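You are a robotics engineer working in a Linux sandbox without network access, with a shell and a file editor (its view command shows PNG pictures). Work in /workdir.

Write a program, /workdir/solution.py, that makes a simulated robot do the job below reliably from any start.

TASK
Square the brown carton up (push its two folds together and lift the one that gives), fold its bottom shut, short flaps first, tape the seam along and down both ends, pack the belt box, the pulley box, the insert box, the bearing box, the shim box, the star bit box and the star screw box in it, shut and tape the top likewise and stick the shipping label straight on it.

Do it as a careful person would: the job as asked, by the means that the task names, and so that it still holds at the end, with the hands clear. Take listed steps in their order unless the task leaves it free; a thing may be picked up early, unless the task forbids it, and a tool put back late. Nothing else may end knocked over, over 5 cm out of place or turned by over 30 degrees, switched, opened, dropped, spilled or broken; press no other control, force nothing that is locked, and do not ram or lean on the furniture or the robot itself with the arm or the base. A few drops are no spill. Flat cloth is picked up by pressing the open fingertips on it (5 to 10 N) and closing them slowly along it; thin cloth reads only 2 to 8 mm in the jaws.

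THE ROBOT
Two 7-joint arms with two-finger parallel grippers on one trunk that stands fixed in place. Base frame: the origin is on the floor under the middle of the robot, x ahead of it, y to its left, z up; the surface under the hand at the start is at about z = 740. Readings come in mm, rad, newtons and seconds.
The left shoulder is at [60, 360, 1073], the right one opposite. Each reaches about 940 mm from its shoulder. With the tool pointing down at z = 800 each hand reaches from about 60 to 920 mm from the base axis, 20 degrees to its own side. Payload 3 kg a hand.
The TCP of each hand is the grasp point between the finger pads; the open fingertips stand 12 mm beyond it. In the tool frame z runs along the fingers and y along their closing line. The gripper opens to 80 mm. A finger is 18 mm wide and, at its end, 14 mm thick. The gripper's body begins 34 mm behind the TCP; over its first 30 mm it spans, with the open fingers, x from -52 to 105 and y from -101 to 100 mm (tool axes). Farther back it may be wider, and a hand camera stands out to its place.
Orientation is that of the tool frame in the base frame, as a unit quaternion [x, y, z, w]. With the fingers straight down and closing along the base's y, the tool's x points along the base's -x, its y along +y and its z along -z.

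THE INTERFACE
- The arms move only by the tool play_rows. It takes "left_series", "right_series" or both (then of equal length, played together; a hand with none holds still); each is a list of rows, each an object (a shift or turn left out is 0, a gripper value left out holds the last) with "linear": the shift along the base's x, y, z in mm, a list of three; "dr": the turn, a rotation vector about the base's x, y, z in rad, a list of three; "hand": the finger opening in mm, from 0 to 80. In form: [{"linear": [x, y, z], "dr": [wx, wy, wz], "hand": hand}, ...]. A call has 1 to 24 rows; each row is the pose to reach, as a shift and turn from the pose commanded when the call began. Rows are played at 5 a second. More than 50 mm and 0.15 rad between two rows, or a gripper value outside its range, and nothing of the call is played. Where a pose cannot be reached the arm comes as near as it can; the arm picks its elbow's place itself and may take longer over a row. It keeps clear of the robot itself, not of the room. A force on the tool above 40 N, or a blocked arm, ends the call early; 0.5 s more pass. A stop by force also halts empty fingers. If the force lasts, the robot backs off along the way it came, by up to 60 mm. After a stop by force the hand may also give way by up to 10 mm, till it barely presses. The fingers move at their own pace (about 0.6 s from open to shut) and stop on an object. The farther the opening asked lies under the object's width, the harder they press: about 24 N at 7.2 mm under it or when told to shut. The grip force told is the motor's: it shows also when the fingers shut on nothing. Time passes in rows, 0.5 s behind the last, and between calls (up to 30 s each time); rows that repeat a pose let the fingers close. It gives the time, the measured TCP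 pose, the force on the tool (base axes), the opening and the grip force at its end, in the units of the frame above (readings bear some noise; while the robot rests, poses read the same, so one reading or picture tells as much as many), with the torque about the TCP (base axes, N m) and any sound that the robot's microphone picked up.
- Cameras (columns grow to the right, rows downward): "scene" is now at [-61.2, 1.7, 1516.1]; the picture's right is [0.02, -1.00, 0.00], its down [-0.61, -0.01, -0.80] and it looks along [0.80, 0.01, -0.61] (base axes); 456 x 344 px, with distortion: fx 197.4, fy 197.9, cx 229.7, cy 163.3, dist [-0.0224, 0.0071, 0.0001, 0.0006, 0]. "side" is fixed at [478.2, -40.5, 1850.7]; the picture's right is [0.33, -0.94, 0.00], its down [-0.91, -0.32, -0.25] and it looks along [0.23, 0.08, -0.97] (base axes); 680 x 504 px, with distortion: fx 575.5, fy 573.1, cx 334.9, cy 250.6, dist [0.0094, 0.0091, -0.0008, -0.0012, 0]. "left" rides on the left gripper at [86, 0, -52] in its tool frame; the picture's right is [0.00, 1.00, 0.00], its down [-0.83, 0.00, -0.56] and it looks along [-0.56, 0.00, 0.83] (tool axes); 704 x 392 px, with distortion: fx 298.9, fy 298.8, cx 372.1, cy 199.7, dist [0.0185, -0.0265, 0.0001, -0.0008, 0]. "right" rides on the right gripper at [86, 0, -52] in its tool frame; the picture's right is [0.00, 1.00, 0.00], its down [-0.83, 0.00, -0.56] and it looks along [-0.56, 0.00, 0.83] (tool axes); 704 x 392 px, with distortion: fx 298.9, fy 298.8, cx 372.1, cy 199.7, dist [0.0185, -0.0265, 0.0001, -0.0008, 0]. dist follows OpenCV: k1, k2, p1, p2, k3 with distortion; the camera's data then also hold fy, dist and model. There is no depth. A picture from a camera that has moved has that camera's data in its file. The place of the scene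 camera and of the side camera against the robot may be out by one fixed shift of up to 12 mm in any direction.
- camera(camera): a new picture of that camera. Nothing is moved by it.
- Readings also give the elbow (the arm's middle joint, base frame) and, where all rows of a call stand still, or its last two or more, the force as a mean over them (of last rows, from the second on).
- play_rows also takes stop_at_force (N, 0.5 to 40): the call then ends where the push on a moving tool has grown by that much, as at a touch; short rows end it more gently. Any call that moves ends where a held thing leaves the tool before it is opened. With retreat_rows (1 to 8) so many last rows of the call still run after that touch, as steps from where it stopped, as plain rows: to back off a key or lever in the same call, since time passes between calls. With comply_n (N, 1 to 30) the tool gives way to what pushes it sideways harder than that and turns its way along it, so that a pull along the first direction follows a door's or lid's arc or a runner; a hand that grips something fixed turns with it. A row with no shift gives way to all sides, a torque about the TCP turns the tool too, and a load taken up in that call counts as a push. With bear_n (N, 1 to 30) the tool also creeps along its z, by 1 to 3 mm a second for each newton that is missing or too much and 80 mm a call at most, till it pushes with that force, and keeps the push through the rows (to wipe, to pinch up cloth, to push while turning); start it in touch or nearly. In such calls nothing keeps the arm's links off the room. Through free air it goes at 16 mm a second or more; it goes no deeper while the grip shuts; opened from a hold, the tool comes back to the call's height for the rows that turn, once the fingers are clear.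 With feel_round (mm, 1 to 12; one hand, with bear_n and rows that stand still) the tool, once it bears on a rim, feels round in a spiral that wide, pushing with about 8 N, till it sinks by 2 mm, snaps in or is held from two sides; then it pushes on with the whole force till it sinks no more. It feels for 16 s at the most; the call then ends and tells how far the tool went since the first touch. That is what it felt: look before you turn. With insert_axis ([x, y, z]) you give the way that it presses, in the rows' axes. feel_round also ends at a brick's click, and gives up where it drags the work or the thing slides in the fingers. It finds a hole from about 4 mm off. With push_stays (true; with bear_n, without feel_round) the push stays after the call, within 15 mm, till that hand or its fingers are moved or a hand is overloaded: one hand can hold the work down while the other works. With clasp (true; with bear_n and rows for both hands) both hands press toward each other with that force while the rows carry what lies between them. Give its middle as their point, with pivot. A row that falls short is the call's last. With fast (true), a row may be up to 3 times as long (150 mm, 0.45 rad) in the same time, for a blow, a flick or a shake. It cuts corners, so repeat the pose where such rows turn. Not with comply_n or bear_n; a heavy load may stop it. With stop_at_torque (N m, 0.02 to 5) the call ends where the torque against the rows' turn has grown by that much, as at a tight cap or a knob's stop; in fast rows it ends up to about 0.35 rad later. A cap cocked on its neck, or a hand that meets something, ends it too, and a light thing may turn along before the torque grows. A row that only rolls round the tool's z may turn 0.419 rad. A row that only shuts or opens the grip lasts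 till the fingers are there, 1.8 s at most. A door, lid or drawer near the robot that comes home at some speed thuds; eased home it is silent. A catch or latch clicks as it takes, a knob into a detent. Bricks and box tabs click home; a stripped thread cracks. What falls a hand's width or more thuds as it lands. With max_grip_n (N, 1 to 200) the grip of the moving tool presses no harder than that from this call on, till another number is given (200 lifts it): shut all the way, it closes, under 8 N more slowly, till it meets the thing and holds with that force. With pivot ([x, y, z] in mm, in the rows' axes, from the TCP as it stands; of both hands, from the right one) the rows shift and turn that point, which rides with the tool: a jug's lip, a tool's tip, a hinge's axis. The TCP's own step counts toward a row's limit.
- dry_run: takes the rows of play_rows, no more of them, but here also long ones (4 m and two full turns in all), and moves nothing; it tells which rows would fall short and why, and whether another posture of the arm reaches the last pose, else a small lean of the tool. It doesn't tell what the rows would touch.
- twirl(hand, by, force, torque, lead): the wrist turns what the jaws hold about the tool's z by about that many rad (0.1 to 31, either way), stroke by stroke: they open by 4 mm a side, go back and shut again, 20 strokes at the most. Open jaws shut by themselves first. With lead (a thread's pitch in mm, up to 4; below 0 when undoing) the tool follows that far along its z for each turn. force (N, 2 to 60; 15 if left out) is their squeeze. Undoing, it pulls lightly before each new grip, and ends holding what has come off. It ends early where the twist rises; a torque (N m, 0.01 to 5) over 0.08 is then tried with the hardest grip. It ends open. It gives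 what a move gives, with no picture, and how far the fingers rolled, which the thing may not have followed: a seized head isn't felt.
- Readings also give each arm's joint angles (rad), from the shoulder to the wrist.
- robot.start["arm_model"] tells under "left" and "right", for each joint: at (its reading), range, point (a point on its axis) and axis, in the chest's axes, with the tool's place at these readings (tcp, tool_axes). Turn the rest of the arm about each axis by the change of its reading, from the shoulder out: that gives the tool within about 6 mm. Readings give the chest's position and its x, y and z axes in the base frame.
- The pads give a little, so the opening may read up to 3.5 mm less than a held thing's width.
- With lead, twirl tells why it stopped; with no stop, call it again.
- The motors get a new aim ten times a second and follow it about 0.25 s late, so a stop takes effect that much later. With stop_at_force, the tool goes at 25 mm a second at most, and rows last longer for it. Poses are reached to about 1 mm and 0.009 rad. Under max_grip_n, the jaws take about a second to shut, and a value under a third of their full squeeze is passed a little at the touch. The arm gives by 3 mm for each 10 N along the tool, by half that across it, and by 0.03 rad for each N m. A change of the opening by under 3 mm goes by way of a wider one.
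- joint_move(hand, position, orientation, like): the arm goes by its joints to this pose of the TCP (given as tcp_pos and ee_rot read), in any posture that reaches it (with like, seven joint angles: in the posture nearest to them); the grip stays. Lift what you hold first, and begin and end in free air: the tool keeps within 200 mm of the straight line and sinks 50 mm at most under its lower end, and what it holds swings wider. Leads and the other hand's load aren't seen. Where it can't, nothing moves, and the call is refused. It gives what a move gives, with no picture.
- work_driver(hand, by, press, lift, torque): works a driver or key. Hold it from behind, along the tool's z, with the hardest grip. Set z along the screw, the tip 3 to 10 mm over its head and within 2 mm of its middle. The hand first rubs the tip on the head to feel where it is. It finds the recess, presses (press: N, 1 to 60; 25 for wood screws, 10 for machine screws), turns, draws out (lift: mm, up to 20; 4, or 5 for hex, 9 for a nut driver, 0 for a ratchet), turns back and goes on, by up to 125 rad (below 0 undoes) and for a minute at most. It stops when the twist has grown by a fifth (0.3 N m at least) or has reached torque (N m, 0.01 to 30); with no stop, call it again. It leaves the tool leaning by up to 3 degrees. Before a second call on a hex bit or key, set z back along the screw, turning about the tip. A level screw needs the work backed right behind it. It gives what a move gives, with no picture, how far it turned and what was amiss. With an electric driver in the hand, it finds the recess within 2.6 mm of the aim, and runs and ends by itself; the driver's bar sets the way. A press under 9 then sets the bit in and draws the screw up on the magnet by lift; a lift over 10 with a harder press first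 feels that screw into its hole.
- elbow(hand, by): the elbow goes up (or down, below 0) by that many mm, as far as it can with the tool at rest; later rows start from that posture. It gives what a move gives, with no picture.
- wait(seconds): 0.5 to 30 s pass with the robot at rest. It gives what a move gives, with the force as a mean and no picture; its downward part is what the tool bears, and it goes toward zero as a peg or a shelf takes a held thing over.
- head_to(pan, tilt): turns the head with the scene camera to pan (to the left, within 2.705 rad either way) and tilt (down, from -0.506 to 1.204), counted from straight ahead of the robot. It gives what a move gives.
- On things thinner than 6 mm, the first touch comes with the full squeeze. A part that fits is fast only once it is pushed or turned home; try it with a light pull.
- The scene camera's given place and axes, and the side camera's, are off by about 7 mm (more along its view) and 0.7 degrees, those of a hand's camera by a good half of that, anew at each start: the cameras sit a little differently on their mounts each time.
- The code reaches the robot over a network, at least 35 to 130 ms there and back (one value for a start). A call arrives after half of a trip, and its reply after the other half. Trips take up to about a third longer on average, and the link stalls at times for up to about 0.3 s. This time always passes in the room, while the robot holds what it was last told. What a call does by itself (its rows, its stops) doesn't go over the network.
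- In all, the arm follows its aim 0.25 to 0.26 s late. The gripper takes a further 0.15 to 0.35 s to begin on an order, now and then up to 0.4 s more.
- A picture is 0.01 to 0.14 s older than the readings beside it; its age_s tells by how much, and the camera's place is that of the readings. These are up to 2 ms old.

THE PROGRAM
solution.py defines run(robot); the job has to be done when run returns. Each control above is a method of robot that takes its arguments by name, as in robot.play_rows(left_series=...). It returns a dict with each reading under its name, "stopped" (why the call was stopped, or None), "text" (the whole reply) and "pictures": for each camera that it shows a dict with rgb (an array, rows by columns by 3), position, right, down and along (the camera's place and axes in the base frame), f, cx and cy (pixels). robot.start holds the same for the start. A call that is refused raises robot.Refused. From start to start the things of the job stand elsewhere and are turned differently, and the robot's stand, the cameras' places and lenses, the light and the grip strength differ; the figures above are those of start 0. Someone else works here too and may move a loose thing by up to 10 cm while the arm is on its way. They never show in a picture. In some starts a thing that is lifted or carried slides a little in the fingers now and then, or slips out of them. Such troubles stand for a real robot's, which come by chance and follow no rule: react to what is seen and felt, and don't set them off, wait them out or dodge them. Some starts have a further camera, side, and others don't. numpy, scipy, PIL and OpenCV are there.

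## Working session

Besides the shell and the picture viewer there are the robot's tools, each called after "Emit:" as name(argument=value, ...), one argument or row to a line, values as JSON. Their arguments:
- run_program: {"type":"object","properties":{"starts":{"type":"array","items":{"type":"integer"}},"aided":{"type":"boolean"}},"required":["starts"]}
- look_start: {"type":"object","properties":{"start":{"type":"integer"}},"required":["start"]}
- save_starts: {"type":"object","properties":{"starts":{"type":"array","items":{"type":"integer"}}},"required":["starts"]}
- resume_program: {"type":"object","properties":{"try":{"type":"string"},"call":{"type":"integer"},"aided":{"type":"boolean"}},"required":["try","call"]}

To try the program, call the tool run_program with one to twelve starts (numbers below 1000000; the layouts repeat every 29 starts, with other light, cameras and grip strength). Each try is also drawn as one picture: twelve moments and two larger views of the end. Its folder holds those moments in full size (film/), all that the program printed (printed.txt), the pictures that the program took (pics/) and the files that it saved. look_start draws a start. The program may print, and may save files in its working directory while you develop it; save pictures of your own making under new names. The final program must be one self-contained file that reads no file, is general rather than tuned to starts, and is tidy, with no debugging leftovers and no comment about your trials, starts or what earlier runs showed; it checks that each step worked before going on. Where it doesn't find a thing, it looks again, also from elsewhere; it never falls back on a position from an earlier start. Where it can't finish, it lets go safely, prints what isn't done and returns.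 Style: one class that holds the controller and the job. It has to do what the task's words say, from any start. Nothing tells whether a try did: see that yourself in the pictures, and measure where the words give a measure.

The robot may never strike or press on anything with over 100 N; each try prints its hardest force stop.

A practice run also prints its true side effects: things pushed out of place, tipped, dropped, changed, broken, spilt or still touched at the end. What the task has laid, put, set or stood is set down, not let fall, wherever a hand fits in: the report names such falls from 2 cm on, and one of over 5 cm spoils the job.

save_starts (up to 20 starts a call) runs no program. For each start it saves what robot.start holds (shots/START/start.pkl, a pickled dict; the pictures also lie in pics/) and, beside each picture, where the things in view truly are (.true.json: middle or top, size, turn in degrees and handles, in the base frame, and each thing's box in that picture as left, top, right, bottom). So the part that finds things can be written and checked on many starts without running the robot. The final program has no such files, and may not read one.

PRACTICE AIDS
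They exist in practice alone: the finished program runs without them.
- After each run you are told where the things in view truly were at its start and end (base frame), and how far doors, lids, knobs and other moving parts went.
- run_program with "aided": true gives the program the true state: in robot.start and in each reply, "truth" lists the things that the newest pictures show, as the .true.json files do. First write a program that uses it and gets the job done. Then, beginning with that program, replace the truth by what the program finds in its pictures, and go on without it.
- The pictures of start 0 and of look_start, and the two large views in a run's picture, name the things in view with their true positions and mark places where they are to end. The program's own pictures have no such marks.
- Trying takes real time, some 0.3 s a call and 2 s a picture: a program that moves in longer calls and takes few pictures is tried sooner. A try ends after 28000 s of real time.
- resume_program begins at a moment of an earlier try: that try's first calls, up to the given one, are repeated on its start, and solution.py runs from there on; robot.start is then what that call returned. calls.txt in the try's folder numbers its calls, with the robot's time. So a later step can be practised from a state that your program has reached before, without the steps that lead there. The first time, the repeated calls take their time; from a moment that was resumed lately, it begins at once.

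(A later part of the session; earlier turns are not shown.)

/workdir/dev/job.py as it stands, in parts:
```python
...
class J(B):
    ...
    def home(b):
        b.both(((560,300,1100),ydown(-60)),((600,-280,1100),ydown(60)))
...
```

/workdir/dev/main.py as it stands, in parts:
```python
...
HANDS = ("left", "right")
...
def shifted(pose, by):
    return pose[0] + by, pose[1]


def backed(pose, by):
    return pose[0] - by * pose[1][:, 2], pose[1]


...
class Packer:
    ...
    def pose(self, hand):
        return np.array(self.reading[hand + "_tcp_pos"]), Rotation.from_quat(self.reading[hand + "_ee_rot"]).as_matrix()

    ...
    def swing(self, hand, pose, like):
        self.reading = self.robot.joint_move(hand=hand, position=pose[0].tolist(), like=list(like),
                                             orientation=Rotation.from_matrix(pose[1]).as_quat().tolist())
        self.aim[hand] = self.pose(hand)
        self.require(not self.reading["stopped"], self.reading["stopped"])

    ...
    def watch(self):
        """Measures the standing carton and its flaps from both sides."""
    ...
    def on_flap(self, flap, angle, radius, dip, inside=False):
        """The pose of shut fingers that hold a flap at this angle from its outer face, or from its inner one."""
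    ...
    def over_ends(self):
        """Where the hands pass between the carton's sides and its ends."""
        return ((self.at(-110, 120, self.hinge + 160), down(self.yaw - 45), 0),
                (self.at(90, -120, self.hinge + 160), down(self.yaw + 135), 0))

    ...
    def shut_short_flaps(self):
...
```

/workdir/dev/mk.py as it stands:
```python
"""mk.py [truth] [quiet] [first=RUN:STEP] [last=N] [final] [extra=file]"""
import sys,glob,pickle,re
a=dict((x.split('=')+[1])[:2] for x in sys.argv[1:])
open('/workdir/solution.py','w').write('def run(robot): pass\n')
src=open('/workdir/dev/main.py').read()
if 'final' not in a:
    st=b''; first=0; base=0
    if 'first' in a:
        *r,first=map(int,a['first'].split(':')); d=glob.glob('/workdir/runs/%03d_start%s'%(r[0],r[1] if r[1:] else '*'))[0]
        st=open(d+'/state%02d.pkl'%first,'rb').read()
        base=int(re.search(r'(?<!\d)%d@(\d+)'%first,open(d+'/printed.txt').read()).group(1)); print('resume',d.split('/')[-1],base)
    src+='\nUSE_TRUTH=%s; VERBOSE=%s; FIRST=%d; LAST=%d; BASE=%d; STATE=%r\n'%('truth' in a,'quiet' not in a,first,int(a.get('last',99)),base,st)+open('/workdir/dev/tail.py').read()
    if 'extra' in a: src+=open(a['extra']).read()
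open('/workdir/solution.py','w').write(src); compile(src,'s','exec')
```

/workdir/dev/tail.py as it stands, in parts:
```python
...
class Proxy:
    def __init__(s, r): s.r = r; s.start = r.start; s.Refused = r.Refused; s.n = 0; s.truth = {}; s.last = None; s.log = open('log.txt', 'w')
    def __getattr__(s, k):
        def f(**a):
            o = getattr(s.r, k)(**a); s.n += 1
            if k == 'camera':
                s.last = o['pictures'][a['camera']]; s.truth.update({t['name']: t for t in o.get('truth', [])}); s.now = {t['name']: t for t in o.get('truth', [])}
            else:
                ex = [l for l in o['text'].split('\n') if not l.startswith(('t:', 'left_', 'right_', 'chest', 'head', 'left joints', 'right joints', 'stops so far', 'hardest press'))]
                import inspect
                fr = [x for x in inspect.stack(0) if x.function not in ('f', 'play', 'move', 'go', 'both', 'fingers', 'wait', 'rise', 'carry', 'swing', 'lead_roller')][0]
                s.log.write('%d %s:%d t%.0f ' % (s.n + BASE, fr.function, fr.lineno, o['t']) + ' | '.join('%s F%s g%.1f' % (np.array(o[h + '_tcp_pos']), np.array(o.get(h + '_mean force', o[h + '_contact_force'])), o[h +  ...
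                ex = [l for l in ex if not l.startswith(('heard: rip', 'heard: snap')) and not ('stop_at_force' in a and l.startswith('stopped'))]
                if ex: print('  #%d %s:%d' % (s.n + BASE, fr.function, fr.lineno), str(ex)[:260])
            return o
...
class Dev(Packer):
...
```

```bash
cd /workdir; cat dev/kin.py; cat dev/lg.py
```

```text
import numpy as np, pickle
from scipy.spatial.transform import Rotation as Rot
from scipy.optimize import least_squares
_S=pickle.load(open('/workdir/shots/0/start.pkl','rb'))
M=_S['arm_model']; CH=np.array([0,0,1073.])
def rod(a,t):
    K=np.array([[0,-a[2],a[1]],[a[2],0,-a[0]],[-a[1],a[0],0]]); return np.eye(3)+np.sin(t)*K+(1-np.cos(t))*K@K
def fk(h,q,full=False):
    m=M[h]; R=np.eye(3); t=np.zeros(3); P=[];A=[]
    for i in range(7):
        a=np.array(m['axis'][i]); a=a/np.linalg.norm(a); p=np.array(m['point'][i])
        P.append(R@p+t+CH); A.append(R@a)
        Ri=rod(a,q[i]-m['at'][i]); t=R@(p-Ri@p)+t; R=R@Ri
    p=R@np.array(m['tcp'])+t+CH; Rt=R@np.array(m['tool_axes']).T
    return (p,Rt,np.array(P),np.array(A)) if full else (p,Rt)
def ik(h,p,R,q0,it=60,qn=None):
    lim=np.array(M[h]['range']); q=np.array(q0,float); mid=lim.mean(1); half=(lim[:,1]-lim[:,0])/2
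    for k in range(it):
        pp,RR,P,A=fk(h,q,True)
        e=np.r_[(p-pp)/300,Rot.from_matrix(R@RR.T).as_rotvec()]
        J=np.r_[np.cross(A,pp-P).T/300,A.T]
        Ji=J.T@np.linalg.inv(J@J.T+1e-3*np.eye(6))
        dq=Ji@e
        if k<it-15:
            g=-((q-mid)/half)**5*0.3 if qn is None else (np.array(qn)-q)*0.2
            dq+=(np.eye(7)-Ji@J)@g
        n=np.abs(dq).max()
        if n>0.3: dq*=0.3/n
        q=np.clip(q+dq,lim[:,0],lim[:,1])
    pp,RR=fk(h,q)
    err=np.linalg.norm(p-pp)+200*np.linalg.norm(Rot.from_matrix(R@RR.T).as_rotvec())
    return q,err,np.minimum(q-lim[:,0],lim[:,1]-q).min()
def sols(h,p,R,n=12,seed=0):
    lim=np.array(M[h]['range']); rs=np.random.RandomState(seed); out=[]
    for i in range(n):
        q0=np.array(M['left']['at']) if i==0 else lim[:,0]+(lim[:,1]-lim[:,0])*rs.uniform(0.15,0.85,7)
        q,e,m=ik(h,np.array(p,float),R,q0,80)
        if e<1: out.append((m,q,fk(h,q,True)[2][3]))
    return sorted(out,key=lambda a:-a[0])
def manifold(h,p,R,n=40,seed=0):
    lim=np.array(M[h]['range']); rs=np.random.RandomState(seed); out=[]
    for i in range(n):
        q0=lim[:,0]+(lim[:,1]-lim[:,0])*rs.uniform(0.1,0.9,7); q0[0]=rs.uniform(-1.2,1.5); q0[1]=rs.uniform(0,1.5); q0[2]=rs.uniform(-1.5,1.5)
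        q,e,m=ik(h,np.array(p,float),R,q0,30,qn=None if False else q0)
        if e<1 and m>0.1 and q[1]>-0.3 and abs(q[2])<2.0 and all(np.abs(q-o[1]).max()>0.25 for o in out): out.append((m,q,fk(h,q,True)[2][3]))
    return sorted(out,key=lambda a:a[2][1])
def track(h,poses,q,k=5,null=True):
    out=[]
    for A,B_ in zip(poses,poses[1:]):
        rv=Rot.from_matrix(B_[1]@A[1].T).as_rotvec()
        for f in np.linspace(1/k,1,k): q,er,m=ik(h,A[0]+(B_[0]-A[0])*f,Rot.from_rotvec(rv*f).as_matrix()@A[1],q,18 if null else 8)
        out.append((er,m,q))
    return out
LIM=np.array(M['left']['range'])
def _geo():
    p,R,P,A=fk('right',np.zeros(7),True); return p,R,P,A
def aik(h,p,R,q7):
    """all solutions with this q7"""
    p0,R0,P,A=fk(h,np.zeros(7),True); S=P[0]; W0=P[4]
    # wrist centre in the tool frame for q7
    R7=rod(A[6],q7); pt=R7@(p0-P[6])+P[6]; Rt=R7@R0
    G=R@Rt.T; W=p+G@(W0-pt); a6=G@A[5]
    d=np.linalg.norm(W-S)
    e1=S-P[3]; e2=W0-P[3]; a4=A[3]; e1=e1-a4*(e1@a4); e2=e2-a4*(e2@a4)
    cs=(e1@e1+e2@e2-d*d)/(2*np.linalg.norm(e1)*np.linalg.norm(e2))
    if abs(cs)>1: return []
    base=np.arctan2(np.cross(e2,e1)@a4,e2@e1); out=[]
    for sg in (1,-1):
        q4=(base+sg*np.arccos(cs)+np.pi)%(2*np.pi)-np.pi
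        if not LIM[3,0]<=q4<=LIM[3,1]: continue
        R4=rod(a4,q4); v=R4.T@(S-P[3])+P[3]-W0   # shoulder seen from the forearm
        u=G.T@(S-W)                              # shoulder seen from link 6
        # rod(A5,q5)@rod(A6,q6)@u = v
        a5,a6_=A[4],A[5]; n=np.cross(a5,a6_)
        al,be=v@a5,u@a6_; g2=d*d-al*al-be*be
        if g2<0: continue
        for s2 in (1,-1):
            w=al*a5+be*a6_+s2*np.sqrt(g2)*n
            ang=lambda ax,x,y:np.arctan2(np.cross(x,y)@ax,x@y-(x@ax)*(y@ax))
            q6=ang(a6_,u,w); q5=ang(a5,w,v)
            if q6<LIM[5,0]: q6+=2*np.pi
            R3=G@(R4@rod(a5,q5)@rod(a6_,q6)).T
            z=R3@Z_
            for s3 in (1,-1):
                q2=s3*np.arccos(np.clip(z[2],-1,1)); q1=np.arctan2(s3*z[1],s3*z[0])
                Rr=(rod(A[0],q1)@rod(A[1],q2)).T@R3; q3=np.arctan2(Rr[1,0],Rr[0,0])
                q=np.array([q1,q2,q3,q4,q5,q6,q7]); m=np.minimum(q-LIM[:,0],LIM[:,1]-q).min()
                out.append((m,q,S+R3@(P[3]-S)))
    return out
Z_=np.array([0,0,1.])
def scan(h,p,R,step=0.15,mm=0.0):
    o=[]
    for q7 in np.arange(LIM[6,0]+0.02,LIM[6,1],step): o+=[s for s in aik(h,np.array(p,float),R,q7) if s[0]>mm and abs(s[1][2])<2.2 and s[1][1]>-0.6]
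    return o
import sys,glob,re
r=sys.argv[1].split(':'); d=glob.glob('/workdir/runs/%03d_start%s'%(int(r[0]),r[1] if r[1:] else '*'))[0]; pat=sys.argv[2]; hand=sys.argv[3] if len(sys.argv)>3 else 'b'
for l in open(d+'/log.txt'):
    if re.search(pat,l):
        l=re.sub(r'\[ +','[',re.sub(r' +',' ',l.rstrip()))
        if '|' in l:
            a,b=l.split('|',1); i=a.index('[')
            l={'r':a[:i]+b,'l':a+(b[b.index("['"):] if "['" in b else ''),'b':l}[hand]
        print(l[:190])
```

```bash
cd /workdir; python3 - <<'E'
s=open('dev/tail.py').read()
s=s.replace("""ex or '')); s.log.flush()""","""ex or '')); s.log.flush()
                s.jl.write('%d %s:%d ' % (s.n + BASE, fr.function, fr.lineno) + ' | '.join('%s e%s' % (' '.join('%.2f' % v for v in o[h + '_joint angles']), np.array(o[h + '_elbow']).round()) for h in HANDS) + '\\n'); s.jl.flush()""")
s=s.replace("s.log = open('log.txt', 'w')","s.log = open('log.txt', 'w'); s.jl = open('joints.txt', 'w')")
open('dev/tail.py','w').write(s)
E
cat > dev/x8.py <<'E'

import pickle
def run(robot):
    p = Dev(Proxy(robot)); vars(p).update(pickle.loads(STATE)); p.attempt = 0
    print({k: robot.start[k] for k in robot.start if 'joint' in k or 'elbow' in k})
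    p.aim = {h: p.pose(h) for h in HANDS}
    try: p.shut_short_flaps()
    except p.troubles as e: print('FAIL', e)
    print(open('joints.txt').read())
E
python3 dev/mk.py quiet first=106:8:14 extra=dev/x8.py; sed -n '/== 12/,$p' runs/106_start10/log.txt | cut -c1-330 | head -50
```

```text
resume 106_start8 378
== 12 packing the star bit box
368 pack:1273 t719 [630.7 149.6 990.9] F[-0.1  0.1  0. ] g74.1 | [ 560.4 -397.1 1102.1] F[-0.2  0.3 -0.1] g79.3 Tz-0.04 
369 seek:508 t721 [ 739.9  338.3 1030.3] F[0.  0.4 0.1] g80.1 | [ 560.5 -396.8 1102.2] F[ 0.6  0.1 -0.1] g79.3 Tz-0.03 
370 look:380 t722 [ 739.9  338.6 1030.2] F[-0.   0.  -0.2] g80.1 | [ 560.5 -396.9 1102.2] F[-0.1 -0.  -0. ] g79.3 Tz0.00 
  star bit box v57 [804.8 414.6  86.1   1. ]  
372 home_in:528 t724 [801.7 407.  889.8] F[ 0.2  1.3 -0.6] g80.1 | [ 560.7 -396.9 1102.1] F[-0.2 -0.7 -0.5] g79.3 Tz0.03 
373 seek:508 t725 [804.9 406.9 819.9] F[ 0.  -0.1  0.2] g80.1 | [ 560.2 -397.2 1102.2] F[ 0.1 -0.3  0.5] g79.3 Tz0.00 
374 look:380 t726 [804.4 406.6 819.5] F[-0.1  0.2  0.1] g80.1 | [ 560.4 -397.1 1102.1] F[-0.1  0.2  0.1] g79.3 Tz-0.02 
  star bit box v58 [805.8 414.9  85.7   1. ]  
376 take_box:1255 t728 [804.9 406.5 791.7] F[ 0.3 -0.7 -0.4] g44.0 | [ 560.4 -397.1 1102.2] F[ 0.1  0.8 -0.2] g79.3 Tz-0.01 
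377 reach:285 t730 [805.6 406.8 757.7] F[-0.3  0.  -0.3] g44.0 | [ 560.3 -397.1 1102.2] F[ 0.4 -0.3  0.1] g79.3 Tz-0.01 
378 take_box:1257 t731 [805.7 406.5 757.7] F[-0.2 -0.2  0. ] g27.6 | [ 560.4 -397.  1102.1] F[ 0.1 -0.  -0. ] g79.3 Tz-0.01 
379 pack:1283 t734 [705.6 226.4 950.1] F[-1.2  0.8 -1.3] g27.6 | [ 560.4 -396.9 1102.2] F[-0.6 -0.4 -0.2] g79.3 Tz0.01 
380 pack:1287 t737 [666.4  21.1 901.7] F[-1.1 -0.2  0.5] g27.6 | [ 560.3 -397.  1102.3] F[ 0.4 -0.4  1.3] g79.3 Tz0.01 
381 pack:1288 t739 [666.5  21.1 869.9] F[-0.2  0.6  0.3] g27.6 | [ 560.5 -397.  1102.1] F[-0.3  0.7  0.5] g79.3 Tz0.02 ["stopped in row 2 (left hand): the force on the tool changed by as much as was asked; the commanded pose now lies on the row's line, as far along as the tool got"]
382 pack:1298 t742 [658.6  -1.4 985.9] F[ 0.6  0.5 -0.1] g27.6 | [ 560.5 -397.  1102.2] F[-0.5  0.6  0.4] g79.3 Tz-0.00 ['left hand out of reach, approached as far as the arm can: row 12 (row 12: the arm is stretched; short by 5.0 mm and 0.14 rad)']
383 pack:1287 t745 [652.4 -31.3 896.1] F[-0.3 -0.4  0.2] g27.6 | [ 560.2 -397.  1102.2] F[0.1 0.7 0.5] g79.3 Tz0.01 
384 pack:1288 t748 [651.7 -32.8 843.3] F[0.8 0.4 0.1] g27.6 | [ 560.4 -397.  1102.2] F[-1.2 -0.4 -0.4] g79.3 Tz-0.00 
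385 pack:1288 t750 [652.3 -32.1 831.2] F[-1.   0.3  0.8] g27.6 | [ 560.4 -397.  1102.2] F[-0.7  0.1 -0.8] g79.3 Tz0.00 ["stopped in row 6 (left hand): the force on the tool changed by as much as was asked; the commanded pose now lies on the row's line, as far along as the tool got"]
386 pack:1294 t752 [651.9 -31.9 831.2] F[ 0.1 -0.1  0. ] g44.5 | [ 560.4 -397.1 1102.2] F[ 0.  -0.1 -0.1] g79.3 Tz-0.02 
387 pack:1296 t756 [629.9 150.6 991.2] F[ 0.  -0.4  0.9] g44.5 | [ 560.5 -397.1 1102.1] F[ 0.3 -0.7 -0.5] g79.3 Tz0.02 
== 13 packing the star screw box
388 pack:1273 t756 [629.9 150.6 991.1] F[ 0.2  0.  -0.1] g44.5 | [ 560.4 -397.  1102.2] F[0.2 0.  0. ] g79.3 Tz-0.00 
389 seek:508 t760 [ 738.2  342.9 1030.1] F[-0.2  0.3 -0.3] g80.0 | [ 560.4 -397.1 1102.1] F[-0.6  0.1 -1.1] g79.3 Tz0.02 
390 look:380 t761 [ 738.1  342.8 1030. ] F[0.1 0.1 0. ] g80.0 | [ 560.4 -397.1 1102.2] F[ 0.  -0.2 -0. ] g79.3 Tz0.01 
  star screw box v59 [725.2 419.4  96.2   1. ]  
392 home_in:528 t762 [727.7 410.9 890.1] F[-0.7 -0.1  0.6] g80.0 | [ 560.3 -397.1 1102.2] F[ 0.   0.3 -0.2] g79.3 Tz0.01 
393 seek:508 t763 [727.6 412.4 819.7] F[-0.3 -0.4  0.8] g80.0 | [ 560.1 -397.1 1102.3] F[0.6 0.1 0.3] g79.3 Tz0.02 
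394 look:380 t764 [727.5 412.4 819.3] F[ 0.1 -0.2  0.1] g80.0 | [ 560.4 -397.1 1102.1] F[-0.1  0.1  0. ] g79.3 Tz-0.02 
  star screw box v60 [726.2 419.9  96.1   1. ]  
396 take_box:1255 t766 [727.4 414.9 791.5] F[ 0.4 -0.3 -0.6] g49.9 | [ 560.4 -397.1 1102.2] F[ 0.8 -0.4 -0.5] g79.3 Tz-0.02 
397 reach:285 t768 [725.7 415.5 760.7] F[-0.7 -0.2  0.2] g49.9 | [ 560.5 -397.  1102.1] F[0.  0.1 0. ] g79.3 Tz0.01 
398 take_box:1257 t770 [725.6 415.4 760.6] F[ 0.1  0.1 -0.1] g33.6 | [ 560.4 -397.  1102.1] F[0.  0.1 0.2] g79.3 Tz-0.02 
399 pack:1283 t775 [669.9 279.6 849.8] F[ 0.  -0.9 -0.9] g33.6 | [ 560.3 -397.1 1102.2] F[-0.5  1.   0.3] g79.3 Tz0.03 
400 pack:1283 t776 [704.8 226.6 954.3] F[ 0.5  0.3 -1.4] g33.6 | [ 560.5 -397.  1102.1] F[ 0.  -0.1 -1. ] g79.3 Tz0.02 
401 pack:1287 t779 [651.1 -39.4 901.2] F[0.  0.4 0.3] g33.6 | [ 560.3 -397.  1102.3] F[-0.9 -0.4  0.4] g79.3 Tz0.01 
402 pack:1288 t781 [651.8 -38.8 867.6] F[0.2 0.2 0.2] g33.6 | [ 560.5 -397.1 1102.1] F[-0.3 -0.1 -0.5] g79.3 Tz0.01 
403 pack:1288 t783 [654.2 -38.9 854.1] F[-0.1 -0.7  1.9] g33.6 | [ 560.4 -397.1 1102.2] F[-0.6  0.6  0.5] g79.3 Tz-0.02 ["stopped in row 6 (left hand): the force on the tool changed by as much as was asked; the commanded pose now lies on the row's line, as far along as the tool got"]
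404 pack:1298 t787 [658.6  -9.9 989.6] F[0.5 0.  0.1] g33.6 | [ 560.4 -397.1 1102.2] F[0.2 0.3 0.4] g79.3 Tz-0.01 
405 pack:1287 t791 [662.2  18.5 900.2] F[-0.2  0.1  0.1] g33.6 | [ 560.3 -397.  1102.2] F[ 0.1  0.4 -0.2] g79.3 Tz0.02 
406 pack:1288 t792 [663.6  18.8 884.6] F[-0.7 -0.6 -0.2] g33.6 | [ 560.3 -397.  1102.2] F[ 0.5 -0.2  0.1] g79.3 Tz0.05 
407 pack:1288 t796 [664.3  18.7 834.1] F[ 1.3  0.5 -0.8] g33.6 | [ 560.4 -397.1 1102.2] F[ 0.5 -0.6  0.2] g79.3 Tz0.02 
408 put_back:364 t802 [726.2 412.3 777.7] F[-0.4  0.1  0.2] g33.6 | [ 560.2 -397.1 1102.2] F[ 0.1 -0.7  0. ] g79.3 Tz0.02 
409 put_back:365 t804 [726.1 414.2 760.6] F[-0.3 -1.1 -0.3] g33.6 | [ 560.4 -397.  1102.1] F[-0.1 -0.2  0.1] g79.3 Tz0.01 ["stopped in row 7 (left hand): the force on the tool changed by as much as was asked; the commanded pose now lies on the row's line, as far along as the tool got"]
410 put_back:366 t805 [726.1 414.1 760.6] F[-0.  -0.1  0.1] g58.4 | [ 560.4 -397.  1102.1] F[ 0.   0.1 -0.1] g79.3 Tz-0.01 
411 put_back:369 t808 [ 724.9  412.2 1097.9] F[ 0.3  0.2 -2. ] g58.4 | [ 560.6 -397.  1102.1] F[-0.2 -0.7  0.4] g79.3 Tz-0.02 
412 park:316 t810 [ 560.1  330.3 1099.6] F[-0.3 -0.7 -1.3] g58.4 | [ 560.6 -396.8 1102.1] F[ 0.1  0.  -0.2] g79.3 Tz0.01 
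413 park:316 t811 [ 560.3  330.8 1100. ] F[-0.7 -0.3 -1.1] g58.4 | [ 560.1 -329.8 1099.7] F[0.1 0.1 1.2] g79.3 Tz0.03 
== again
== 13 packing the star screw box
```

Emit:
resume_program(
  try="106_start8",
  call=378,
)

```text
start 8: the program ran to its end; ended at 757 s after 16 calls; force stops 0; side effects: none; picture: runs/107_start8/film.png
truly, at the start (base frame, mm): brown carton middle [725.0, 130.0, 742.0], turned -90.0 degrees; belt box middle [710.0, 320.0, 754.0], turned -92.0 degrees; brown carton inside top [680.0, 130.0, 823.0], turned -90.0 degrees; pulley box middle [800.0, 310.0, 755.0], turned -86.0 degrees; insert box middle [625.0, 315.0, 751.0], turned -87.0 degrees; bearing box middle [640.0, 415.0, 754.0], turned -95.0 degrees; shim box middle [885.0, 340.0, 750.0], turned -88.0 degrees; star bit box middle [805.0, 415.0, 750.0], turned -94.0 degrees; star screw box middle [725.0, 420.0, 751.0], turned -84.0 degrees; shipping label middle [845.0, -380.0, 815.0], turned -90.0 degrees; brown carton back bottom flap middle [634.0, -30.0, 751.0], turned to 0.0 degrees (shut 90.0, open 0.0); brown carton right bottom flap middle [638.0, -60.0, 745.0], turned to -0.0 degrees (shut 90.0, open 0.0); brown carton back wall middle [725.0, -30.0, 751.0], turned to 178.0 degrees (shut 90.0, open 0.0); brown carton front bottom flap middle [634.0, 130.0, 742.0], turned to 0.0 degrees (shut 90.0, open 0.0); brown carton left bottom flap middle [638.0, 160.0, 748.0], turned to 0.0 degrees (shut 90.0, open 0.0); red tape gun middle [744.0, -241.0, 769.0], turned 2.0 degrees
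truly, at the end (base frame, mm): brown carton middle [645.0, -90.0, 792.0], turned 167.0 degrees; belt box middle [655.0, -43.0, 757.0], turned 77.0 degrees; brown carton inside top [663.0, -11.0, 748.0], turned 167.0 degrees; pulley box middle [671.0, 32.0, 758.0], turned -103.0 degrees; insert box middle [653.0, -44.0, 782.0], turned 77.0 degrees; bearing box middle [670.0, 30.0, 787.0], turned -103.0 degrees; shim box middle [652.0, -47.0, 803.0], turned 167.0 degrees; star bit box middle [670.0, 24.0, 811.0], turned -103.0 degrees; star screw box middle [654.0, -45.0, 824.0], turned 77.0 degrees; shipping label middle [845.0, -380.0, 815.0], turned -90.0 degrees; brown carton back top flap middle [687.0, 101.0, 868.0], turned to -51.8 degrees (shut 90.0, open 0.0); brown carton front top flap middle [637.0, -121.0, 868.0], turned to -51.7 degrees (shut 90.0, open 0.0); brown carton left top flap middle [738.0, -28.0, 862.0], turned to 56.7 degrees (shut 90.0, open 0.0); brown carton right top flap middle [586.0, 8.0, 862.0], turned to 55.5 degrees (shut 90.0, open 0.0); brown carton back wall middle [680.0, 70.0, 792.0], turned to 90.8 degrees (shut 90.0, open 0.0); brown carton left wall middle [771.0, -35.0, 792.0], turned to 89.2 degrees (shut 90.0, open 0.0)
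truly, parts that move: brown carton back bottom flap turns from 90 (shut) to 0 (open) degrees: 0 at the start, -39.9 to 90.3 on the way, 90 at the end; brown carton right bottom flap turns from 90 (shut) to 0 (open) degrees: -0 at the start, -6.3 to 95.1 on the way, 89.7 at the end; brown carton back wall turns from 90 (shut) to 0 (open) degrees: 178 at the start, 45 to 178 on the way, 90.8 at the end; brown carton front bottom flap turns from 90 (shut) to 0 (open) degrees: 0 at the start, -44.4 to 90.3 on the way, 90 at the end; brown carton left bottom flap turns from 90 (shut) to 0 (open) degrees: 0 at the start, -6.7 to 95.1 on the way, 89.7 at the end; brown carton left wall turns from 90 (shut) to 0 (open) degrees: 2 at the start, 2 to 135 on the way, 89.2 at the end; brown carton left top flap turns from 90 (shut) to 0 (open) degrees: 0 at the start, -36 to 96 on the way, 56.7 at the end; brown carton front top flap turns from 90 (shut) to 0 (open) degrees: 0 at the start, -88.8 to 1.2 on the way, -51.7 at the end
{'left_joint angles': [-0.297, 0.747, 0.93, 1.452, -0.534, 1.679, 0.169], 'left_elbow': [322.2, 369.6, 1268.7], 'right_joint angles': [-0.934, -0.232, 0.806, 2.175, 0.182, 1.134, -0.918], 'right_elbow': [98.7, -311.0, 1393.2], "left joints allow a turn about the tool's z of": [4.014, -2.094]}
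379 watch:780 -0.54 0.78 1.24 1.49 -0.74 1.40 -1.06 e[ 308.  422. 1280.] | -0.61 0.30 1.04 1.85 -0.29 1.15 -0.81 e[ 212. -379. 1365.]
380 look:380 -0.54 0.78 1.24 1.49 -0.74 1.40 -1.06 e[ 308.  422. 1280.] | -0.61 0.30 1.04 1.85 -0.29 1.15 -0.81 e[ 212. -379. 1365.]
382 look:380 -0.54 0.78 1.24 1.49 -0.74 1.40 -1.06 e[ 308.  422. 1280.] | -0.61 0.30 1.04 1.85 -0.29 1.15 -0.81 e[ 212. -379. 1365.]
384 fold_short_flaps:844 -1.74 -0.41 2.39 2.50 -0.43 -0.09 0.97 e[ 148.  191. 1337.] | 0.05 1.18 0.78 0.90 -0.94 1.15 -2.19 e[ 373. -287. 1140.]
385 fold_short_flaps:845 -1.96 -0.56 2.56 2.02 0.42 0.45 0.12 e[ 191.  170. 1306.] | -0.03 1.21 0.94 0.98 -0.72 1.44 -2.21 e[ 375. -301. 1139.]
386 fold_short_flaps:845 -1.98 -0.67 2.58 1.98 0.55 0.30 0.04 e[ 202.  145. 1277.] | 0.02 1.30 0.94 0.84 -0.66 1.54 -2.26 e[ 378. -286. 1110.]
387 fold_short_flaps:846 -1.98 -0.67 2.58 1.98 0.55 0.30 0.04 e[ 202.  145. 1277.] | 0.03 1.30 0.94 0.84 -0.66 1.54 -2.26 e[ 378. -286. 1110.]
388 fold_short_flaps:847 -1.84 -0.49 2.43 2.06 0.43 0.59 0.12 e[ 166.  179. 1322.] | -0.03 1.13 0.89 1.03 -0.79 1.32 -2.20 e[ 371. -305. 1160.]
389 fold_short_flaps:848 -1.98 -0.20 2.37 2.06 0.17 0.94 -0.71 e[ 158.  275. 1373.] | -0.38 0.74 0.94 1.48 -0.62 1.24 -1.50 e[ 319. -390. 1275.]
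390 watch:780 -2.24 -0.50 2.41 1.51 0.35 1.26 -1.66 e[ 233.  232. 1320.] | -0.62 0.31 1.05 1.85 -0.30 1.16 -0.81 e[ 212. -381. 1361.]
391 look:380 -2.23 -0.50 2.41 1.51 0.35 1.25 -1.66 e[ 230.  231. 1322.] | -0.61 0.31 1.05 1.84 -0.30 1.16 -0.81 e[ 212. -379. 1363.]
393 look:380 -2.23 -0.50 2.41 1.51 0.35 1.25 -1.66 e[ 230.  231. 1322.] | -0.61 0.31 1.05 1.84 -0.30 1.16 -0.81 e[ 212. -379. 1363.]
```

```bash
cd /workdir; python3 dev/mk.py quiet first=106:88:14 extra=dev/x8.py
```

```text
resume 106_start88 412
```

Emit:
resume_program(
  try="106_start88",
  call=412,
)

```text
start 88: the program ran to its end; ended at 836 s after 7 calls; force stops 0; side effects: pk carton left top is still touched; pk carton right top is still touched; picture: runs/108_start88/film.png
truly, at the start (base frame, mm): brown carton middle [668.0, 97.0, 742.0], turned -91.0 degrees; belt box middle [726.0, 313.0, 754.0], turned -77.0 degrees; brown carton inside top [623.0, 98.0, 823.0], turned -91.0 degrees; pulley box middle [816.0, 326.0, 755.0], turned -87.0 degrees; insert box middle [619.0, 280.0, 751.0], turned -105.0 degrees; bearing box middle [601.0, 445.0, 754.0], turned -100.0 degrees; shim box middle [912.0, 330.0, 750.0], turned -75.0 degrees; star bit box middle [831.0, 425.0, 750.0], turned -91.0 degrees; star screw box middle [720.0, 464.0, 751.0], turned -80.0 degrees; shipping label middle [852.0, -417.0, 815.0], turned -106.0 degrees; brown carton back wall middle [666.0, -63.0, 751.0], turned to 178.0 degrees (shut 90.0, open 0.0); brown carton back top flap middle [758.0, -63.0, 751.0], turned to 0.0 degrees (shut 90.0, open 0.0); brown carton back bottom flap middle [575.0, -62.0, 751.0], turned to 0.0 degrees (shut 90.0, open 0.0); brown carton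 left wall middle [668.0, 127.0, 748.0], turned to 2.0 degrees (shut 90.0, open 0.0); brown carton front top flap middle [759.0, 96.0, 742.0], turned to 0.0 degrees (shut 90.0, open 0.0); brown carton front bottom flap middle [576.0, 98.0, 742.0], turned to 0.0 degrees (shut 90.0, open 0.0)
truly, at the end (base frame, mm): brown carton middle [646.0, -89.0, 792.0], turned 169.0 degrees; belt box middle [651.0, -38.0, 757.0], turned 79.0 degrees; brown carton inside top [661.0, -9.0, 748.0], turned 169.0 degrees; pulley box middle [665.0, 36.0, 758.0], turned -11.0 degrees; insert box middle [652.0, -42.0, 782.0], turned 79.0 degrees; bearing box middle [664.0, 33.0, 787.0], turned -101.0 degrees; shim box middle [649.0, -51.0, 803.0], turned 169.0 degrees; star bit box middle [664.0, 29.0, 811.0], turned -101.0 degrees; star screw box middle [653.0, -41.0, 824.0], turned 79.0 degrees; shipping label middle [852.0, -417.0, 815.0], turned -106.0 degrees; brown carton left top flap middle [745.0, -24.0, 871.0], turned to 38.8 degrees (shut 90.0, open 0.0); brown carton right top flap middle [564.0, 10.0, 877.0], turned to 20.2 degrees (shut 90.0, open 0.0); brown carton left wall middle [770.0, -29.0, 792.0], turned to 89.5 degrees (shut 90.0, open 0.0); brown carton right wall middle [551.0, 13.0, 792.0], turned to 89.5 degrees (shut 90.0, open 0.0); brown carton back top flap middle [681.0, 104.0, 868.0], turned to -51.6 degrees (shut 90.0, open 0.0); brown carton front top flap middle [640.0, -120.0, 868.0], turned to -51.9 degrees (shut 90.0, open 0.0)
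truly, parts that move: brown carton back wall turns from 90 (shut) to 0 (open) degrees: 178 at the start, 45 to 178 on the way, 90.5 at the end; brown carton back top flap turns from 90 (shut) to 0 (open) degrees: 0 at the start, -88.6 to 9.2 on the way, -51.6 at the end; brown carton back bottom flap turns from 90 (shut) to 0 (open) degrees: 0 at the start, -43.1 to 90.3 on the way, 90 at the end; brown carton left wall turns from 90 (shut) to 0 (open) degrees: 2 at the start, 2 to 135 on the way, 89.5 at the end; brown carton front top flap turns from 90 (shut) to 0 (open) degrees: 0 at the start, -89 to 5.1 on the way, -51.9 at the end; brown carton front bottom flap turns from 90 (shut) to 0 (open) degrees: 0 at the start, -43.7 to 90.3 on the way, 90 at the end; brown carton left bottom flap turns from 90 (shut) to 0 (open) degrees: 0 at the start, -6.7 to 96.8 on the way, 89.7 at the end; brown carton left top flap turns from 90 (shut) to 0 (open) degrees: 0 at the start, -34.9 to 38.8 on the way, 38.8 at the end
{'left_joint angles': [0.464, 0.525, -0.113, 1.492, -0.016, 1.552, -0.168], 'left_elbow': [266.8, 264.8, 1305.7], 'right_joint angles': [0.188, -0.157, -0.255, 2.169, -0.045, 1.127, -0.744], 'right_elbow': [93.7, -376.1, 1395.5], "left joints allow a turn about the tool's z of": [3.665, -2.793]}
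  #419 fold_short_flaps:845 ['left hand out of reach, approached as far as the arm can: row 17 (row 17: the arm would meet the other arm; short by 5.0 mm and 0.017 rad)']
FAIL the left hand did not reach its pose
413 watch:780 0.27 0.37 0.07 1.58 -0.03 1.20 -1.41 e[ 242.  304. 1338.] | 0.38 0.18 -0.04 1.84 0.01 1.12 -1.06 e[ 188. -312. 1370.]
414 look:380 0.27 0.37 0.07 1.58 -0.03 1.20 -1.41 e[ 242.  304. 1338.] | 0.38 0.18 -0.04 1.84 0.01 1.12 -1.06 e[ 188. -312. 1370.]
416 look:380 0.27 0.37 0.07 1.58 -0.03 1.20 -1.41 e[ 242.  304. 1338.] | 0.38 0.18 -0.04 1.84 0.01 1.12 -1.06 e[ 188. -312. 1370.]
418 fold_short_flaps:844 0.50 0.30 0.10 2.37 -1.34 0.21 1.69 e[ 208.  270. 1350.] | 0.36 1.04 0.12 0.94 -0.28 0.99 -2.41 e[ 350. -240. 1163.]
419 fold_short_flaps:845 0.19 0.38 0.43 2.09 -0.41 0.59 0.73 e[ 237.  292. 1337.] | 0.33 0.95 0.20 1.05 -0.11 1.22 -2.46 e[ 340. -246. 1192.]
```

```bash
cd /workdir; cat > dev/x8.py <<'E'

import pickle
def run(robot):
    p = Dev(Proxy(robot)); vars(p).update(pickle.loads(STATE)); p.attempt = 0
    p.aim = {h: p.pose(h) for h in HANDS}
    p.watch(); home = dict(p.aim)
    def flaps(near, far):
        return (p.on_flap(0, near, 58, np.interp(near, (-75, -20, 20, 100), (62, 72, 82, 70))), p.on_flap(1, far, 58, np.interp(far, (-30, 0, 100), (104, 96, 70))))
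    L = dict(a=(0.27, 0.37, 0.07, 1.58, -0.03, 1.2, -1.41), b=(-0.54, 0.78, 1.24, 1.49, -0.74, 1.4, -1.06), c=(0.9, 0.5, -0.6, 1.58, 0.3, 1.2, -1.5))
    Rr = dict(a=(0.38, 0.18, -0.04, 1.84, 0.01, 1.12, -1.06), b=(-0.61, 0.3, 1.04, 1.85, -0.29, 1.15, -0.81), c=(-0.7, 0.6, 1.2, 1.85, -0.55, 1.25, -0.7))
    for l, r in ('aa', 'ab', 'ac', 'bc', 'bb', 'ba', 'cb'):
        p.swing('left', home['left'], L[l]); p.swing('right', home['right'], Rr[r])
        print(l, r, [(np.round(p.reading[h + '_joint angles'], 2).tolist(), p.reading[h + '_elbow']) for h in HANDS])
        p.aim = dict(home)
        start = np.minimum(p.flaps[:2], 0) - (16, 11); near, far = flaps(*start)
        path = [p.over_ends(), (backed(near, 90), shifted(far, 60 * Z)), (near, far)] + [flaps(*a) for a in np.linspace(start, (100, 100), 12)]
        path += [(shifted(path[-1][0], 6 * k * p.t), path[-1][1]) for k in range(1, 10)]
        a = {h + '_series': [{'linear': (g[i][0] - p.aim[h][0]).tolist(), 'dr': Rotation.from_matrix(g[i][1] @ p.aim[h][1].T).as_rotvec().tolist()} for g in path] for i, h in enumerate(HANDS)}
        o = robot.dry_run(**a); print('    ', o['text'][:420])
E
python3 dev/mk.py quiet first=106:88:14 extra=dev/x8.py
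```

```text
resume 106_start88 412
```

Emit:
resume_program(
  try="106_start88",
  call=412,
)

```text
start 88: the program ran to its end; ended at 852 s after 26 calls; force stops 0; side effects: none; picture: runs/109_start88/film.png
truly, at the start (base frame, mm): brown carton middle [668.0, 97.0, 742.0], turned -91.0 degrees; belt box middle [726.0, 313.0, 754.0], turned -77.0 degrees; brown carton inside top [623.0, 98.0, 823.0], turned -91.0 degrees; pulley box middle [816.0, 326.0, 755.0], turned -87.0 degrees; insert box middle [619.0, 280.0, 751.0], turned -105.0 degrees; bearing box middle [601.0, 445.0, 754.0], turned -100.0 degrees; shim box middle [912.0, 330.0, 750.0], turned -75.0 degrees; star bit box middle [831.0, 425.0, 750.0], turned -91.0 degrees; star screw box middle [720.0, 464.0, 751.0], turned -80.0 degrees; shipping label middle [852.0, -417.0, 815.0], turned -106.0 degrees; brown carton back wall middle [666.0, -63.0, 751.0], turned to 178.0 degrees (shut 90.0, open 0.0); brown carton back top flap middle [758.0, -63.0, 751.0], turned to 0.0 degrees (shut 90.0, open 0.0); brown carton back bottom flap middle [575.0, -62.0, 751.0], turned to 0.0 degrees (shut 90.0, open 0.0); brown carton left wall middle [668.0, 127.0, 748.0], turned to 2.0 degrees (shut 90.0, open 0.0); brown carton front top flap middle [759.0, 96.0, 742.0], turned to 0.0 degrees (shut 90.0, open 0.0); brown carton front bottom flap middle [576.0, 98.0, 742.0], turned to 0.0 degrees (shut 90.0, open 0.0)
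truly, at the end (base frame, mm): brown carton middle [650.0, -89.0, 792.0], turned 170.0 degrees; belt box middle [655.0, -38.0, 757.0], turned 80.0 degrees; brown carton inside top [665.0, -9.0, 748.0], turned 170.0 degrees; pulley box middle [668.0, 36.0, 758.0], turned -11.0 degrees; insert box middle [656.0, -43.0, 782.0], turned 79.0 degrees; bearing box middle [667.0, 33.0, 787.0], turned -101.0 degrees; shim box middle [653.0, -51.0, 803.0], turned 169.0 degrees; star bit box middle [667.0, 28.0, 811.0], turned -101.0 degrees; star screw box middle [657.0, -41.0, 824.0], turned 79.0 degrees; shipping label middle [852.0, -417.0, 815.0], turned -106.0 degrees; brown carton front top flap middle [644.0, -121.0, 868.0], turned to -51.9 degrees (shut 90.0, open 0.0); brown carton back top flap middle [684.0, 103.0, 868.0], turned to -51.6 degrees (shut 90.0, open 0.0); brown carton left top flap middle [787.0, -31.0, 878.0], turned to -17.9 degrees (shut 90.0, open 0.0); brown carton back wall middle [679.0, 72.0, 792.0], turned to 90.5 degrees (shut 90.0, open 0.0); brown carton right top flap middle [520.0, 17.0, 860.0], turned to -59.1 degrees (shut 90.0, open 0.0); brown carton right wall middle [554.0, 12.0, 792.0], turned to 89.5 degrees (shut 90.0, open 0.0)
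truly, parts that move: brown carton back wall turns from 90 (shut) to 0 (open) degrees: 178 at the start, 90.5 to 178 on the way, 90.5 at the end; brown carton back top flap turns from 90 (shut) to 0 (open) degrees: 0 at the start, -51.6 to 0 on the way, -51.6 at the end; brown carton back bottom flap turns from 90 (shut) to 0 (open) degrees: 0 at the start, 0 to 90 on the way, 90 at the end; brown carton left wall turns from 90 (shut) to 0 (open) degrees: 2 at the start, 2 to 2 on the way, 2 at the end; brown carton front top flap turns from 90 (shut) to 0 (open) degrees: 0 at the start, -51.9 to 0 on the way, -51.9 at the end; brown carton front bottom flap turns from 90 (shut) to 0 (open) degrees: 0 at the start, 0 to 0 on the way, 0 at the end; brown carton right top flap turns from 90 (shut) to 0 (open) degrees: -59.1 at the start, -59.1 to -59.1 on the way, -59.1 at the end; brown carton right wall turns from 90 (shut) to 0 (open) degrees: 89.5 at the start, 89.5 to 89.5 on the way, 89.5 at the end
a a [([0.27, 0.36, 0.07, 1.58, -0.03, 1.2, -1.41], [240.1, 303.5, 1337.6]), ([0.38, 0.18, -0.04, 1.84, 0.01, 1.12, -1.06], [188.5, -314.1, 1370.7])]
     left hand would fall short: row 11, 12, 13, 14, 19, 20, 21, 22, 23, 24 (row 11: the arm would meet the other arm; short by 19.0 mm and 0.035 rad; another posture of the arm reaches the last pose)
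a b [([0.27, 0.36, 0.07, 1.58, -0.03, 1.2, -1.41], [237.6, 303.9, 1338.3]), ([-0.58, 0.31, 1.0, 1.84, -0.28, 1.15, -0.86], [212.9, -375.0, 1358.8])]
     left hand would fall short: row 21, 22, 23, 24 (row 21: the arm would meet the other arm; short by 3.0 mm and 0.0 rad; another posture of the arm reaches the last pose)
a c [([0.27, 0.36, 0.07, 1.58, -0.03, 1.2, -1.41], [241.4, 304.2, 1337.6]), ([-0.76, 0.47, 1.27, 1.83, -0.48, 1.21, -0.74], [232.9, -418.3, 1344.9])]
     left hand would fall short: row 22, 23, 24 (row 22: the arm would meet the other arm; short by 6.0 mm and 0.0 rad; another posture of the arm reaches the last pose)
b c [([-0.56, 0.72, 1.22, 1.54, -0.68, 1.37, -1.04], [298.5, 416.4, 1290.3]), ([-0.76, 0.47, 1.26, 1.82, -0.48, 1.21, -0.74], [232.9, -418.3, 1344.9])]
     left hand would fall short: row 22, 23, 24 (row 22: the arm would meet the other arm; short by 4.0 mm and 0.0 rad; another posture of the arm reaches the last pose)
b b [([-0.56, 0.72, 1.22, 1.54, -0.68, 1.37, -1.04], [298.5, 416.4, 1290.3]), ([-0.58, 0.31, 1.0, 1.84, -0.28, 1.15, -0.86], [214.5, -378.0, 1363.0])]
     left hand would fall short: row 22, 23, 24 (row 22: the arm would meet the other arm; short by 6.0 mm and 0.0 rad; another posture of the arm reaches the last pose)
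b a [([-0.56, 0.72, 1.22, 1.54, -0.68, 1.37, -1.04], [298.5, 416.4, 1290.3]), ([0.37, 0.18, -0.04, 1.84, 0.0, 1.13, -1.06], [192.3, -309.9, 1369.5])]
     left hand would fall short: row 11, 12, 13, 14, 19, 20, 21, 22, 23, 24 (row 11: the arm would meet the other arm; short by 19.0 mm and 0.035 rad; another posture of the arm reaches the last pose)
c b [([0.8, 0.42, -0.57, 1.57, 0.24, 1.22, -1.56], [226.2, 251.7, 1332.2]), ([-0.58, 0.31, 1.0, 1.84, -0.28, 1.15, -0.87], [214.2, -376.3, 1360.5])]
     left hand would fall short: row 22, 23, 24 (row 22: the arm would meet the other arm; short by 6.0 mm and 0.0 rad; another posture of the arm reaches the last pose)
```

```bash
cd /workdir; for s in 87 88 89 90 91 8 9 10 11 12; do echo -n "$s: "; grep "pack:1288" runs/106_start$s/log.txt | grep stopped | sed -E 's/^[0-9]+ pack:1288 t[0-9]+ \[ *([0-9.]+) +(-?[0-9.]+) +([0-9.]+) *\].*row ([0-9]+).*/\3(r\4)/' | tr '\n' ' '; echo; done; python3 dev/lg.py 106:89 '.' l | sed -n '/== 6/,/== 9/p' | sed -n '12,75p' | cut -c1-150
```

```text
87: 770.9(r8) 774.4(r7) 791.5(r7) 794.7(r8) 814.7(r6) 825.6(r6) 833.7(r8) 
88: 771.9(r7) 773.3(r7) 796.2(r6) 794.3(r7) 814.5(r8) 821.8(r7) 832.9(r7) 
89: 774.3(r6) 884.6(r1) 894.1(r4) 875.3(r2) 
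90: 770.2(r7) 772.7(r7) 790.1(r7) 795.9(r6) 819.8(r6) 821.4(r7) 832.5(r8) 
91: 771.7(r7) 772.8(r7) 791.5(r7) 796.9(r6) 821.3(r6) 821.1(r7) 832.8(r8) 
8: 771.5(r7) 775.2(r6) 789.3(r8) 795.4(r8) 812.6(r7) 823.7(r6) 831.9(r7) 
9: 771.2(r7) 773.5(r7) 792.(r7) 795.4(r7) 813.5(r7) 821.7(r7) 833.(r7) 
10: 771.3(r7) 778.6(r6) 789.2(r7) 795.2(r8) 814.3(r6) 869.9(r2) 831.2(r6) 854.1(r6) 851.4(r8) 831.9(r14) 
11: 772.8(r8) 772.1(r7) 790.5(r8) 796.8(r6) 814.1(r7) 821.4(r7) 833.4(r7) 
12: 770.6(r7) 773.4(r7) 791.(r6) 795.5(r7) 814.4(r7) 820.3(r7) 833.8(r7) 
235 watch:780 t477 [705.4 138.3 1071.2] F[0.6 0.1 -0.1] g79.8 
236 look:380 t478 [705.3 138.8 1071.3] F[0. 0.1 -0. ] g79.8 
238 look:380 t480 [705.3 138.8 1071.2] F[0.1 0.1 0.1] g79.8 
 stand v37 [668.4 -11.1 -11.3] [-54.3 -17.2 4.1 2.7] m0.76
240 spread_long_flaps:812 t482 [680.4 45.7 959.1] F[0.2 -0.3 -0.2] g0.0 
241 spread_long_flaps:814 t484 [680.6 45.2 919.1] F[0.3 -1.2 -1. ] g0.0 
242 spread_long_flaps:815 t488 [697.1 126.9 860.8] F[-0.6 -3.4 3.7] g0.0 
243 spread_long_flaps:816 t497 [696.8 127.3 859.9] F[-0.3 -2.5 3.3] g0.0 
244 spread_long_flaps:817 t498 [689.9 96.9 904.7] F[0.6 -0.4 -0.5] g0.0 
245 spread_long_flaps:818 t500 [691.9 97.2 996.2] F[-0.7 0.3 -0.2] g0.0 
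246 watch:780 t501 [699. 139.2 1071.2] F[-0.5 -0.2 0.1] g80.0 
247 look:380 t502 [699.3 139.1 1070.5] F[-0.1 -0. 0.4] g80.0 
249 look:380 t503 [699.3 139.1 1070.6] F[0. -0. -0.2] g80.0 
 stand v39 [667.8 -11.1 -11.7] [-53. -17.9 -51.6 -52.1] m0.60
== 7 packing the belt box
251 pack:1273 t506 [699.4 139.3 1070.4] F[0.3 0.3 -0.5] g80.0 
252 seek:508 t508 [742.4 342.2 1031. ] F[1.1 -1. 0.2] g80.0 
253 look:380 t509 [742.5 342.3 1030.4] F[0.1 -0.1 0.2] g80.0 
 belt box v40 [696.7 316.3 108. 0.8]
255 home_in:528 t511 [698.7 314.8 900.5] F[0.3 -1.6 0.6] g80.0 
256 seek:508 t512 [699.2 313.2 831.4] F[-0.1 0.4 1.4] g80.0 
257 look:380 t513 [698.9 313.5 830.8] F[0.2 -0.1 -0.1] g80.0 
 belt box v41 None
259 seek:508 t514 [697.8 312.3 900.1] F[1.1 0.9 -0.6] g80.0 
260 look:380 t516 [697.9 312.2 900.1] F[0.2 -0.2 0.3] g80.0 
 belt box v42 [689.9 231.6 110. 0.7]
262 home_in:532 t517 [697.8 313.1 902. ] F[-0.4 -0.2 0.1] g80.0 
263 home_in:528 t518 [690.6 228.9 899.1] F[0. -0.5 -0.1] g80.0 
264 seek:508 t519 [691.8 228.7 829.6] F[-0.6 -0.4 1.4] g80.0 
265 look:380 t520 [691.6 229.1 829.5] F[-0. -0.2 -0. ] g80.0 
 belt box v43 [694.2 216.4 110. 0.9]
267 home_in:532 t522 [691.6 229.7 902.7] F[0.4 0.8 -1.3] g80.0 
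268 home_in:528 t523 [695.9 215.1 901. ] F[0.4 -1.1 -0.8] g80.0 
269 seek:508 t524 [695.2 213.5 832.5] F[0.1 -0.8 0.2] g80.0 
270 look:380 t525 [695.2 213.7 832.5] F[-0.3 -0.3 -0.1] g80.0 
 belt box v44 [694.4 215.9 110. 0.9]
272 take_box:1255 t527 [695.5 213.7 801.9] F[1. 0.2 0.1] g60.0 
273 reach:285 t529 [694.8 214.3 768.3] F[0.3 0.4 0. ] g60.0 
274 take_box:1257 t531 [694.8 214.2 768.5] F[-0.1 0.1 -0. ] g43.4 
275 pack:1283 t536 [707.1 241.2 920.8] F[-0.3 0.8 -1.7] g43.4 
276 pack:1283 t537 [719.1 224.7 951.5] F[-0.5 0.3 -0.4] g43.4 
277 pack:1287 t540 [662.3 -40. 901.4] F[-0.4 0.7 -0.2] g43.4 
278 pack:1288 t545 [661. -40.2 786.8] F[-0.4 -0.3 -0.2] g43.4 
279 pack:1288 t547 [662.1 -39.9 774.3] F[-0.2 -0.5 -0.4] g43.4 
280 pack:1294 t548 [662.3 -40.7 774.4] F[-0.2 0. 0. ] g60.2 
281 pack:1296 t553 [630.7 150.4 990.8] F[-0.7 1.2 0.1] g60.2 
== 8 packing the pulley box
282 pack:1273 t554 [630.8 149.9 990.7] F[-0. 0.1 0.1] g60.2 
283 seek:508 t556 [738.7 339.6 1031.1] F[0.1 0.9 0.8] g79.8 
284 look:380 t557 [738.8 339.6 1031.1] F[0.1 0.1 -0.2] g79.8 
 pulley box v45 [808.9 303.1 89.1 1. ]
286 home_in:528 t559 [809. 289.8 901.5] F[-0.3 -0.3 0. ] g79.8 
287 seek:508 t560 [808.8 287.7 830.2] F[-0.7 -0.5 0.2] g79.8 
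288 look:380 t561 [808.4 288.2 829.5] F[0. 0. 0.2] g79.8 
 pulley box v46 [808.2 303.7 179. 1. ]
290 take_box:1255 t562 [808.1 288.3 802. ] F[-0.3 0. 0.3] g70.1 
291 reach:285 t564 [808.3 288.3 769.7] F[-0.4 -0.4 0.4] g70.1 
292 take_box:1257 t566 [808.3 288.5 770. ] F[-0.1 -0.1 0.1] g53.6 
293 pack:1283 t569 [718. 222.6 949.3] F[-0.3 -0.2 -0.8] g53.6 
294 pack:1287 t571 [672.8 18.2 900.3] F[-0.2 0. -0.3] g53.6 
295 pack:1288 t572 [673. 17.9 884.6] F[0.2 -0.8 -1.2] g53.6 
296 pack:1298 t575 [672.7 8. 985.2] F[-0.2 0.1 -1.6] g53.6 ['left hand out of reach, approached as far as the arm can: row 8 (row 8: the arm is stretc
297 pack:1287 t576 [671.8 7.8 984.9] F[-0.9 0.6 -0.6] g53.6 ['left hand out of reach, approached as far as the arm can: row 1 (row 1: the arm is stret
298 put_back:364 t581 [807.4 290. 791. ] F[-0.4 -0.4 0. ] g53.6 
```

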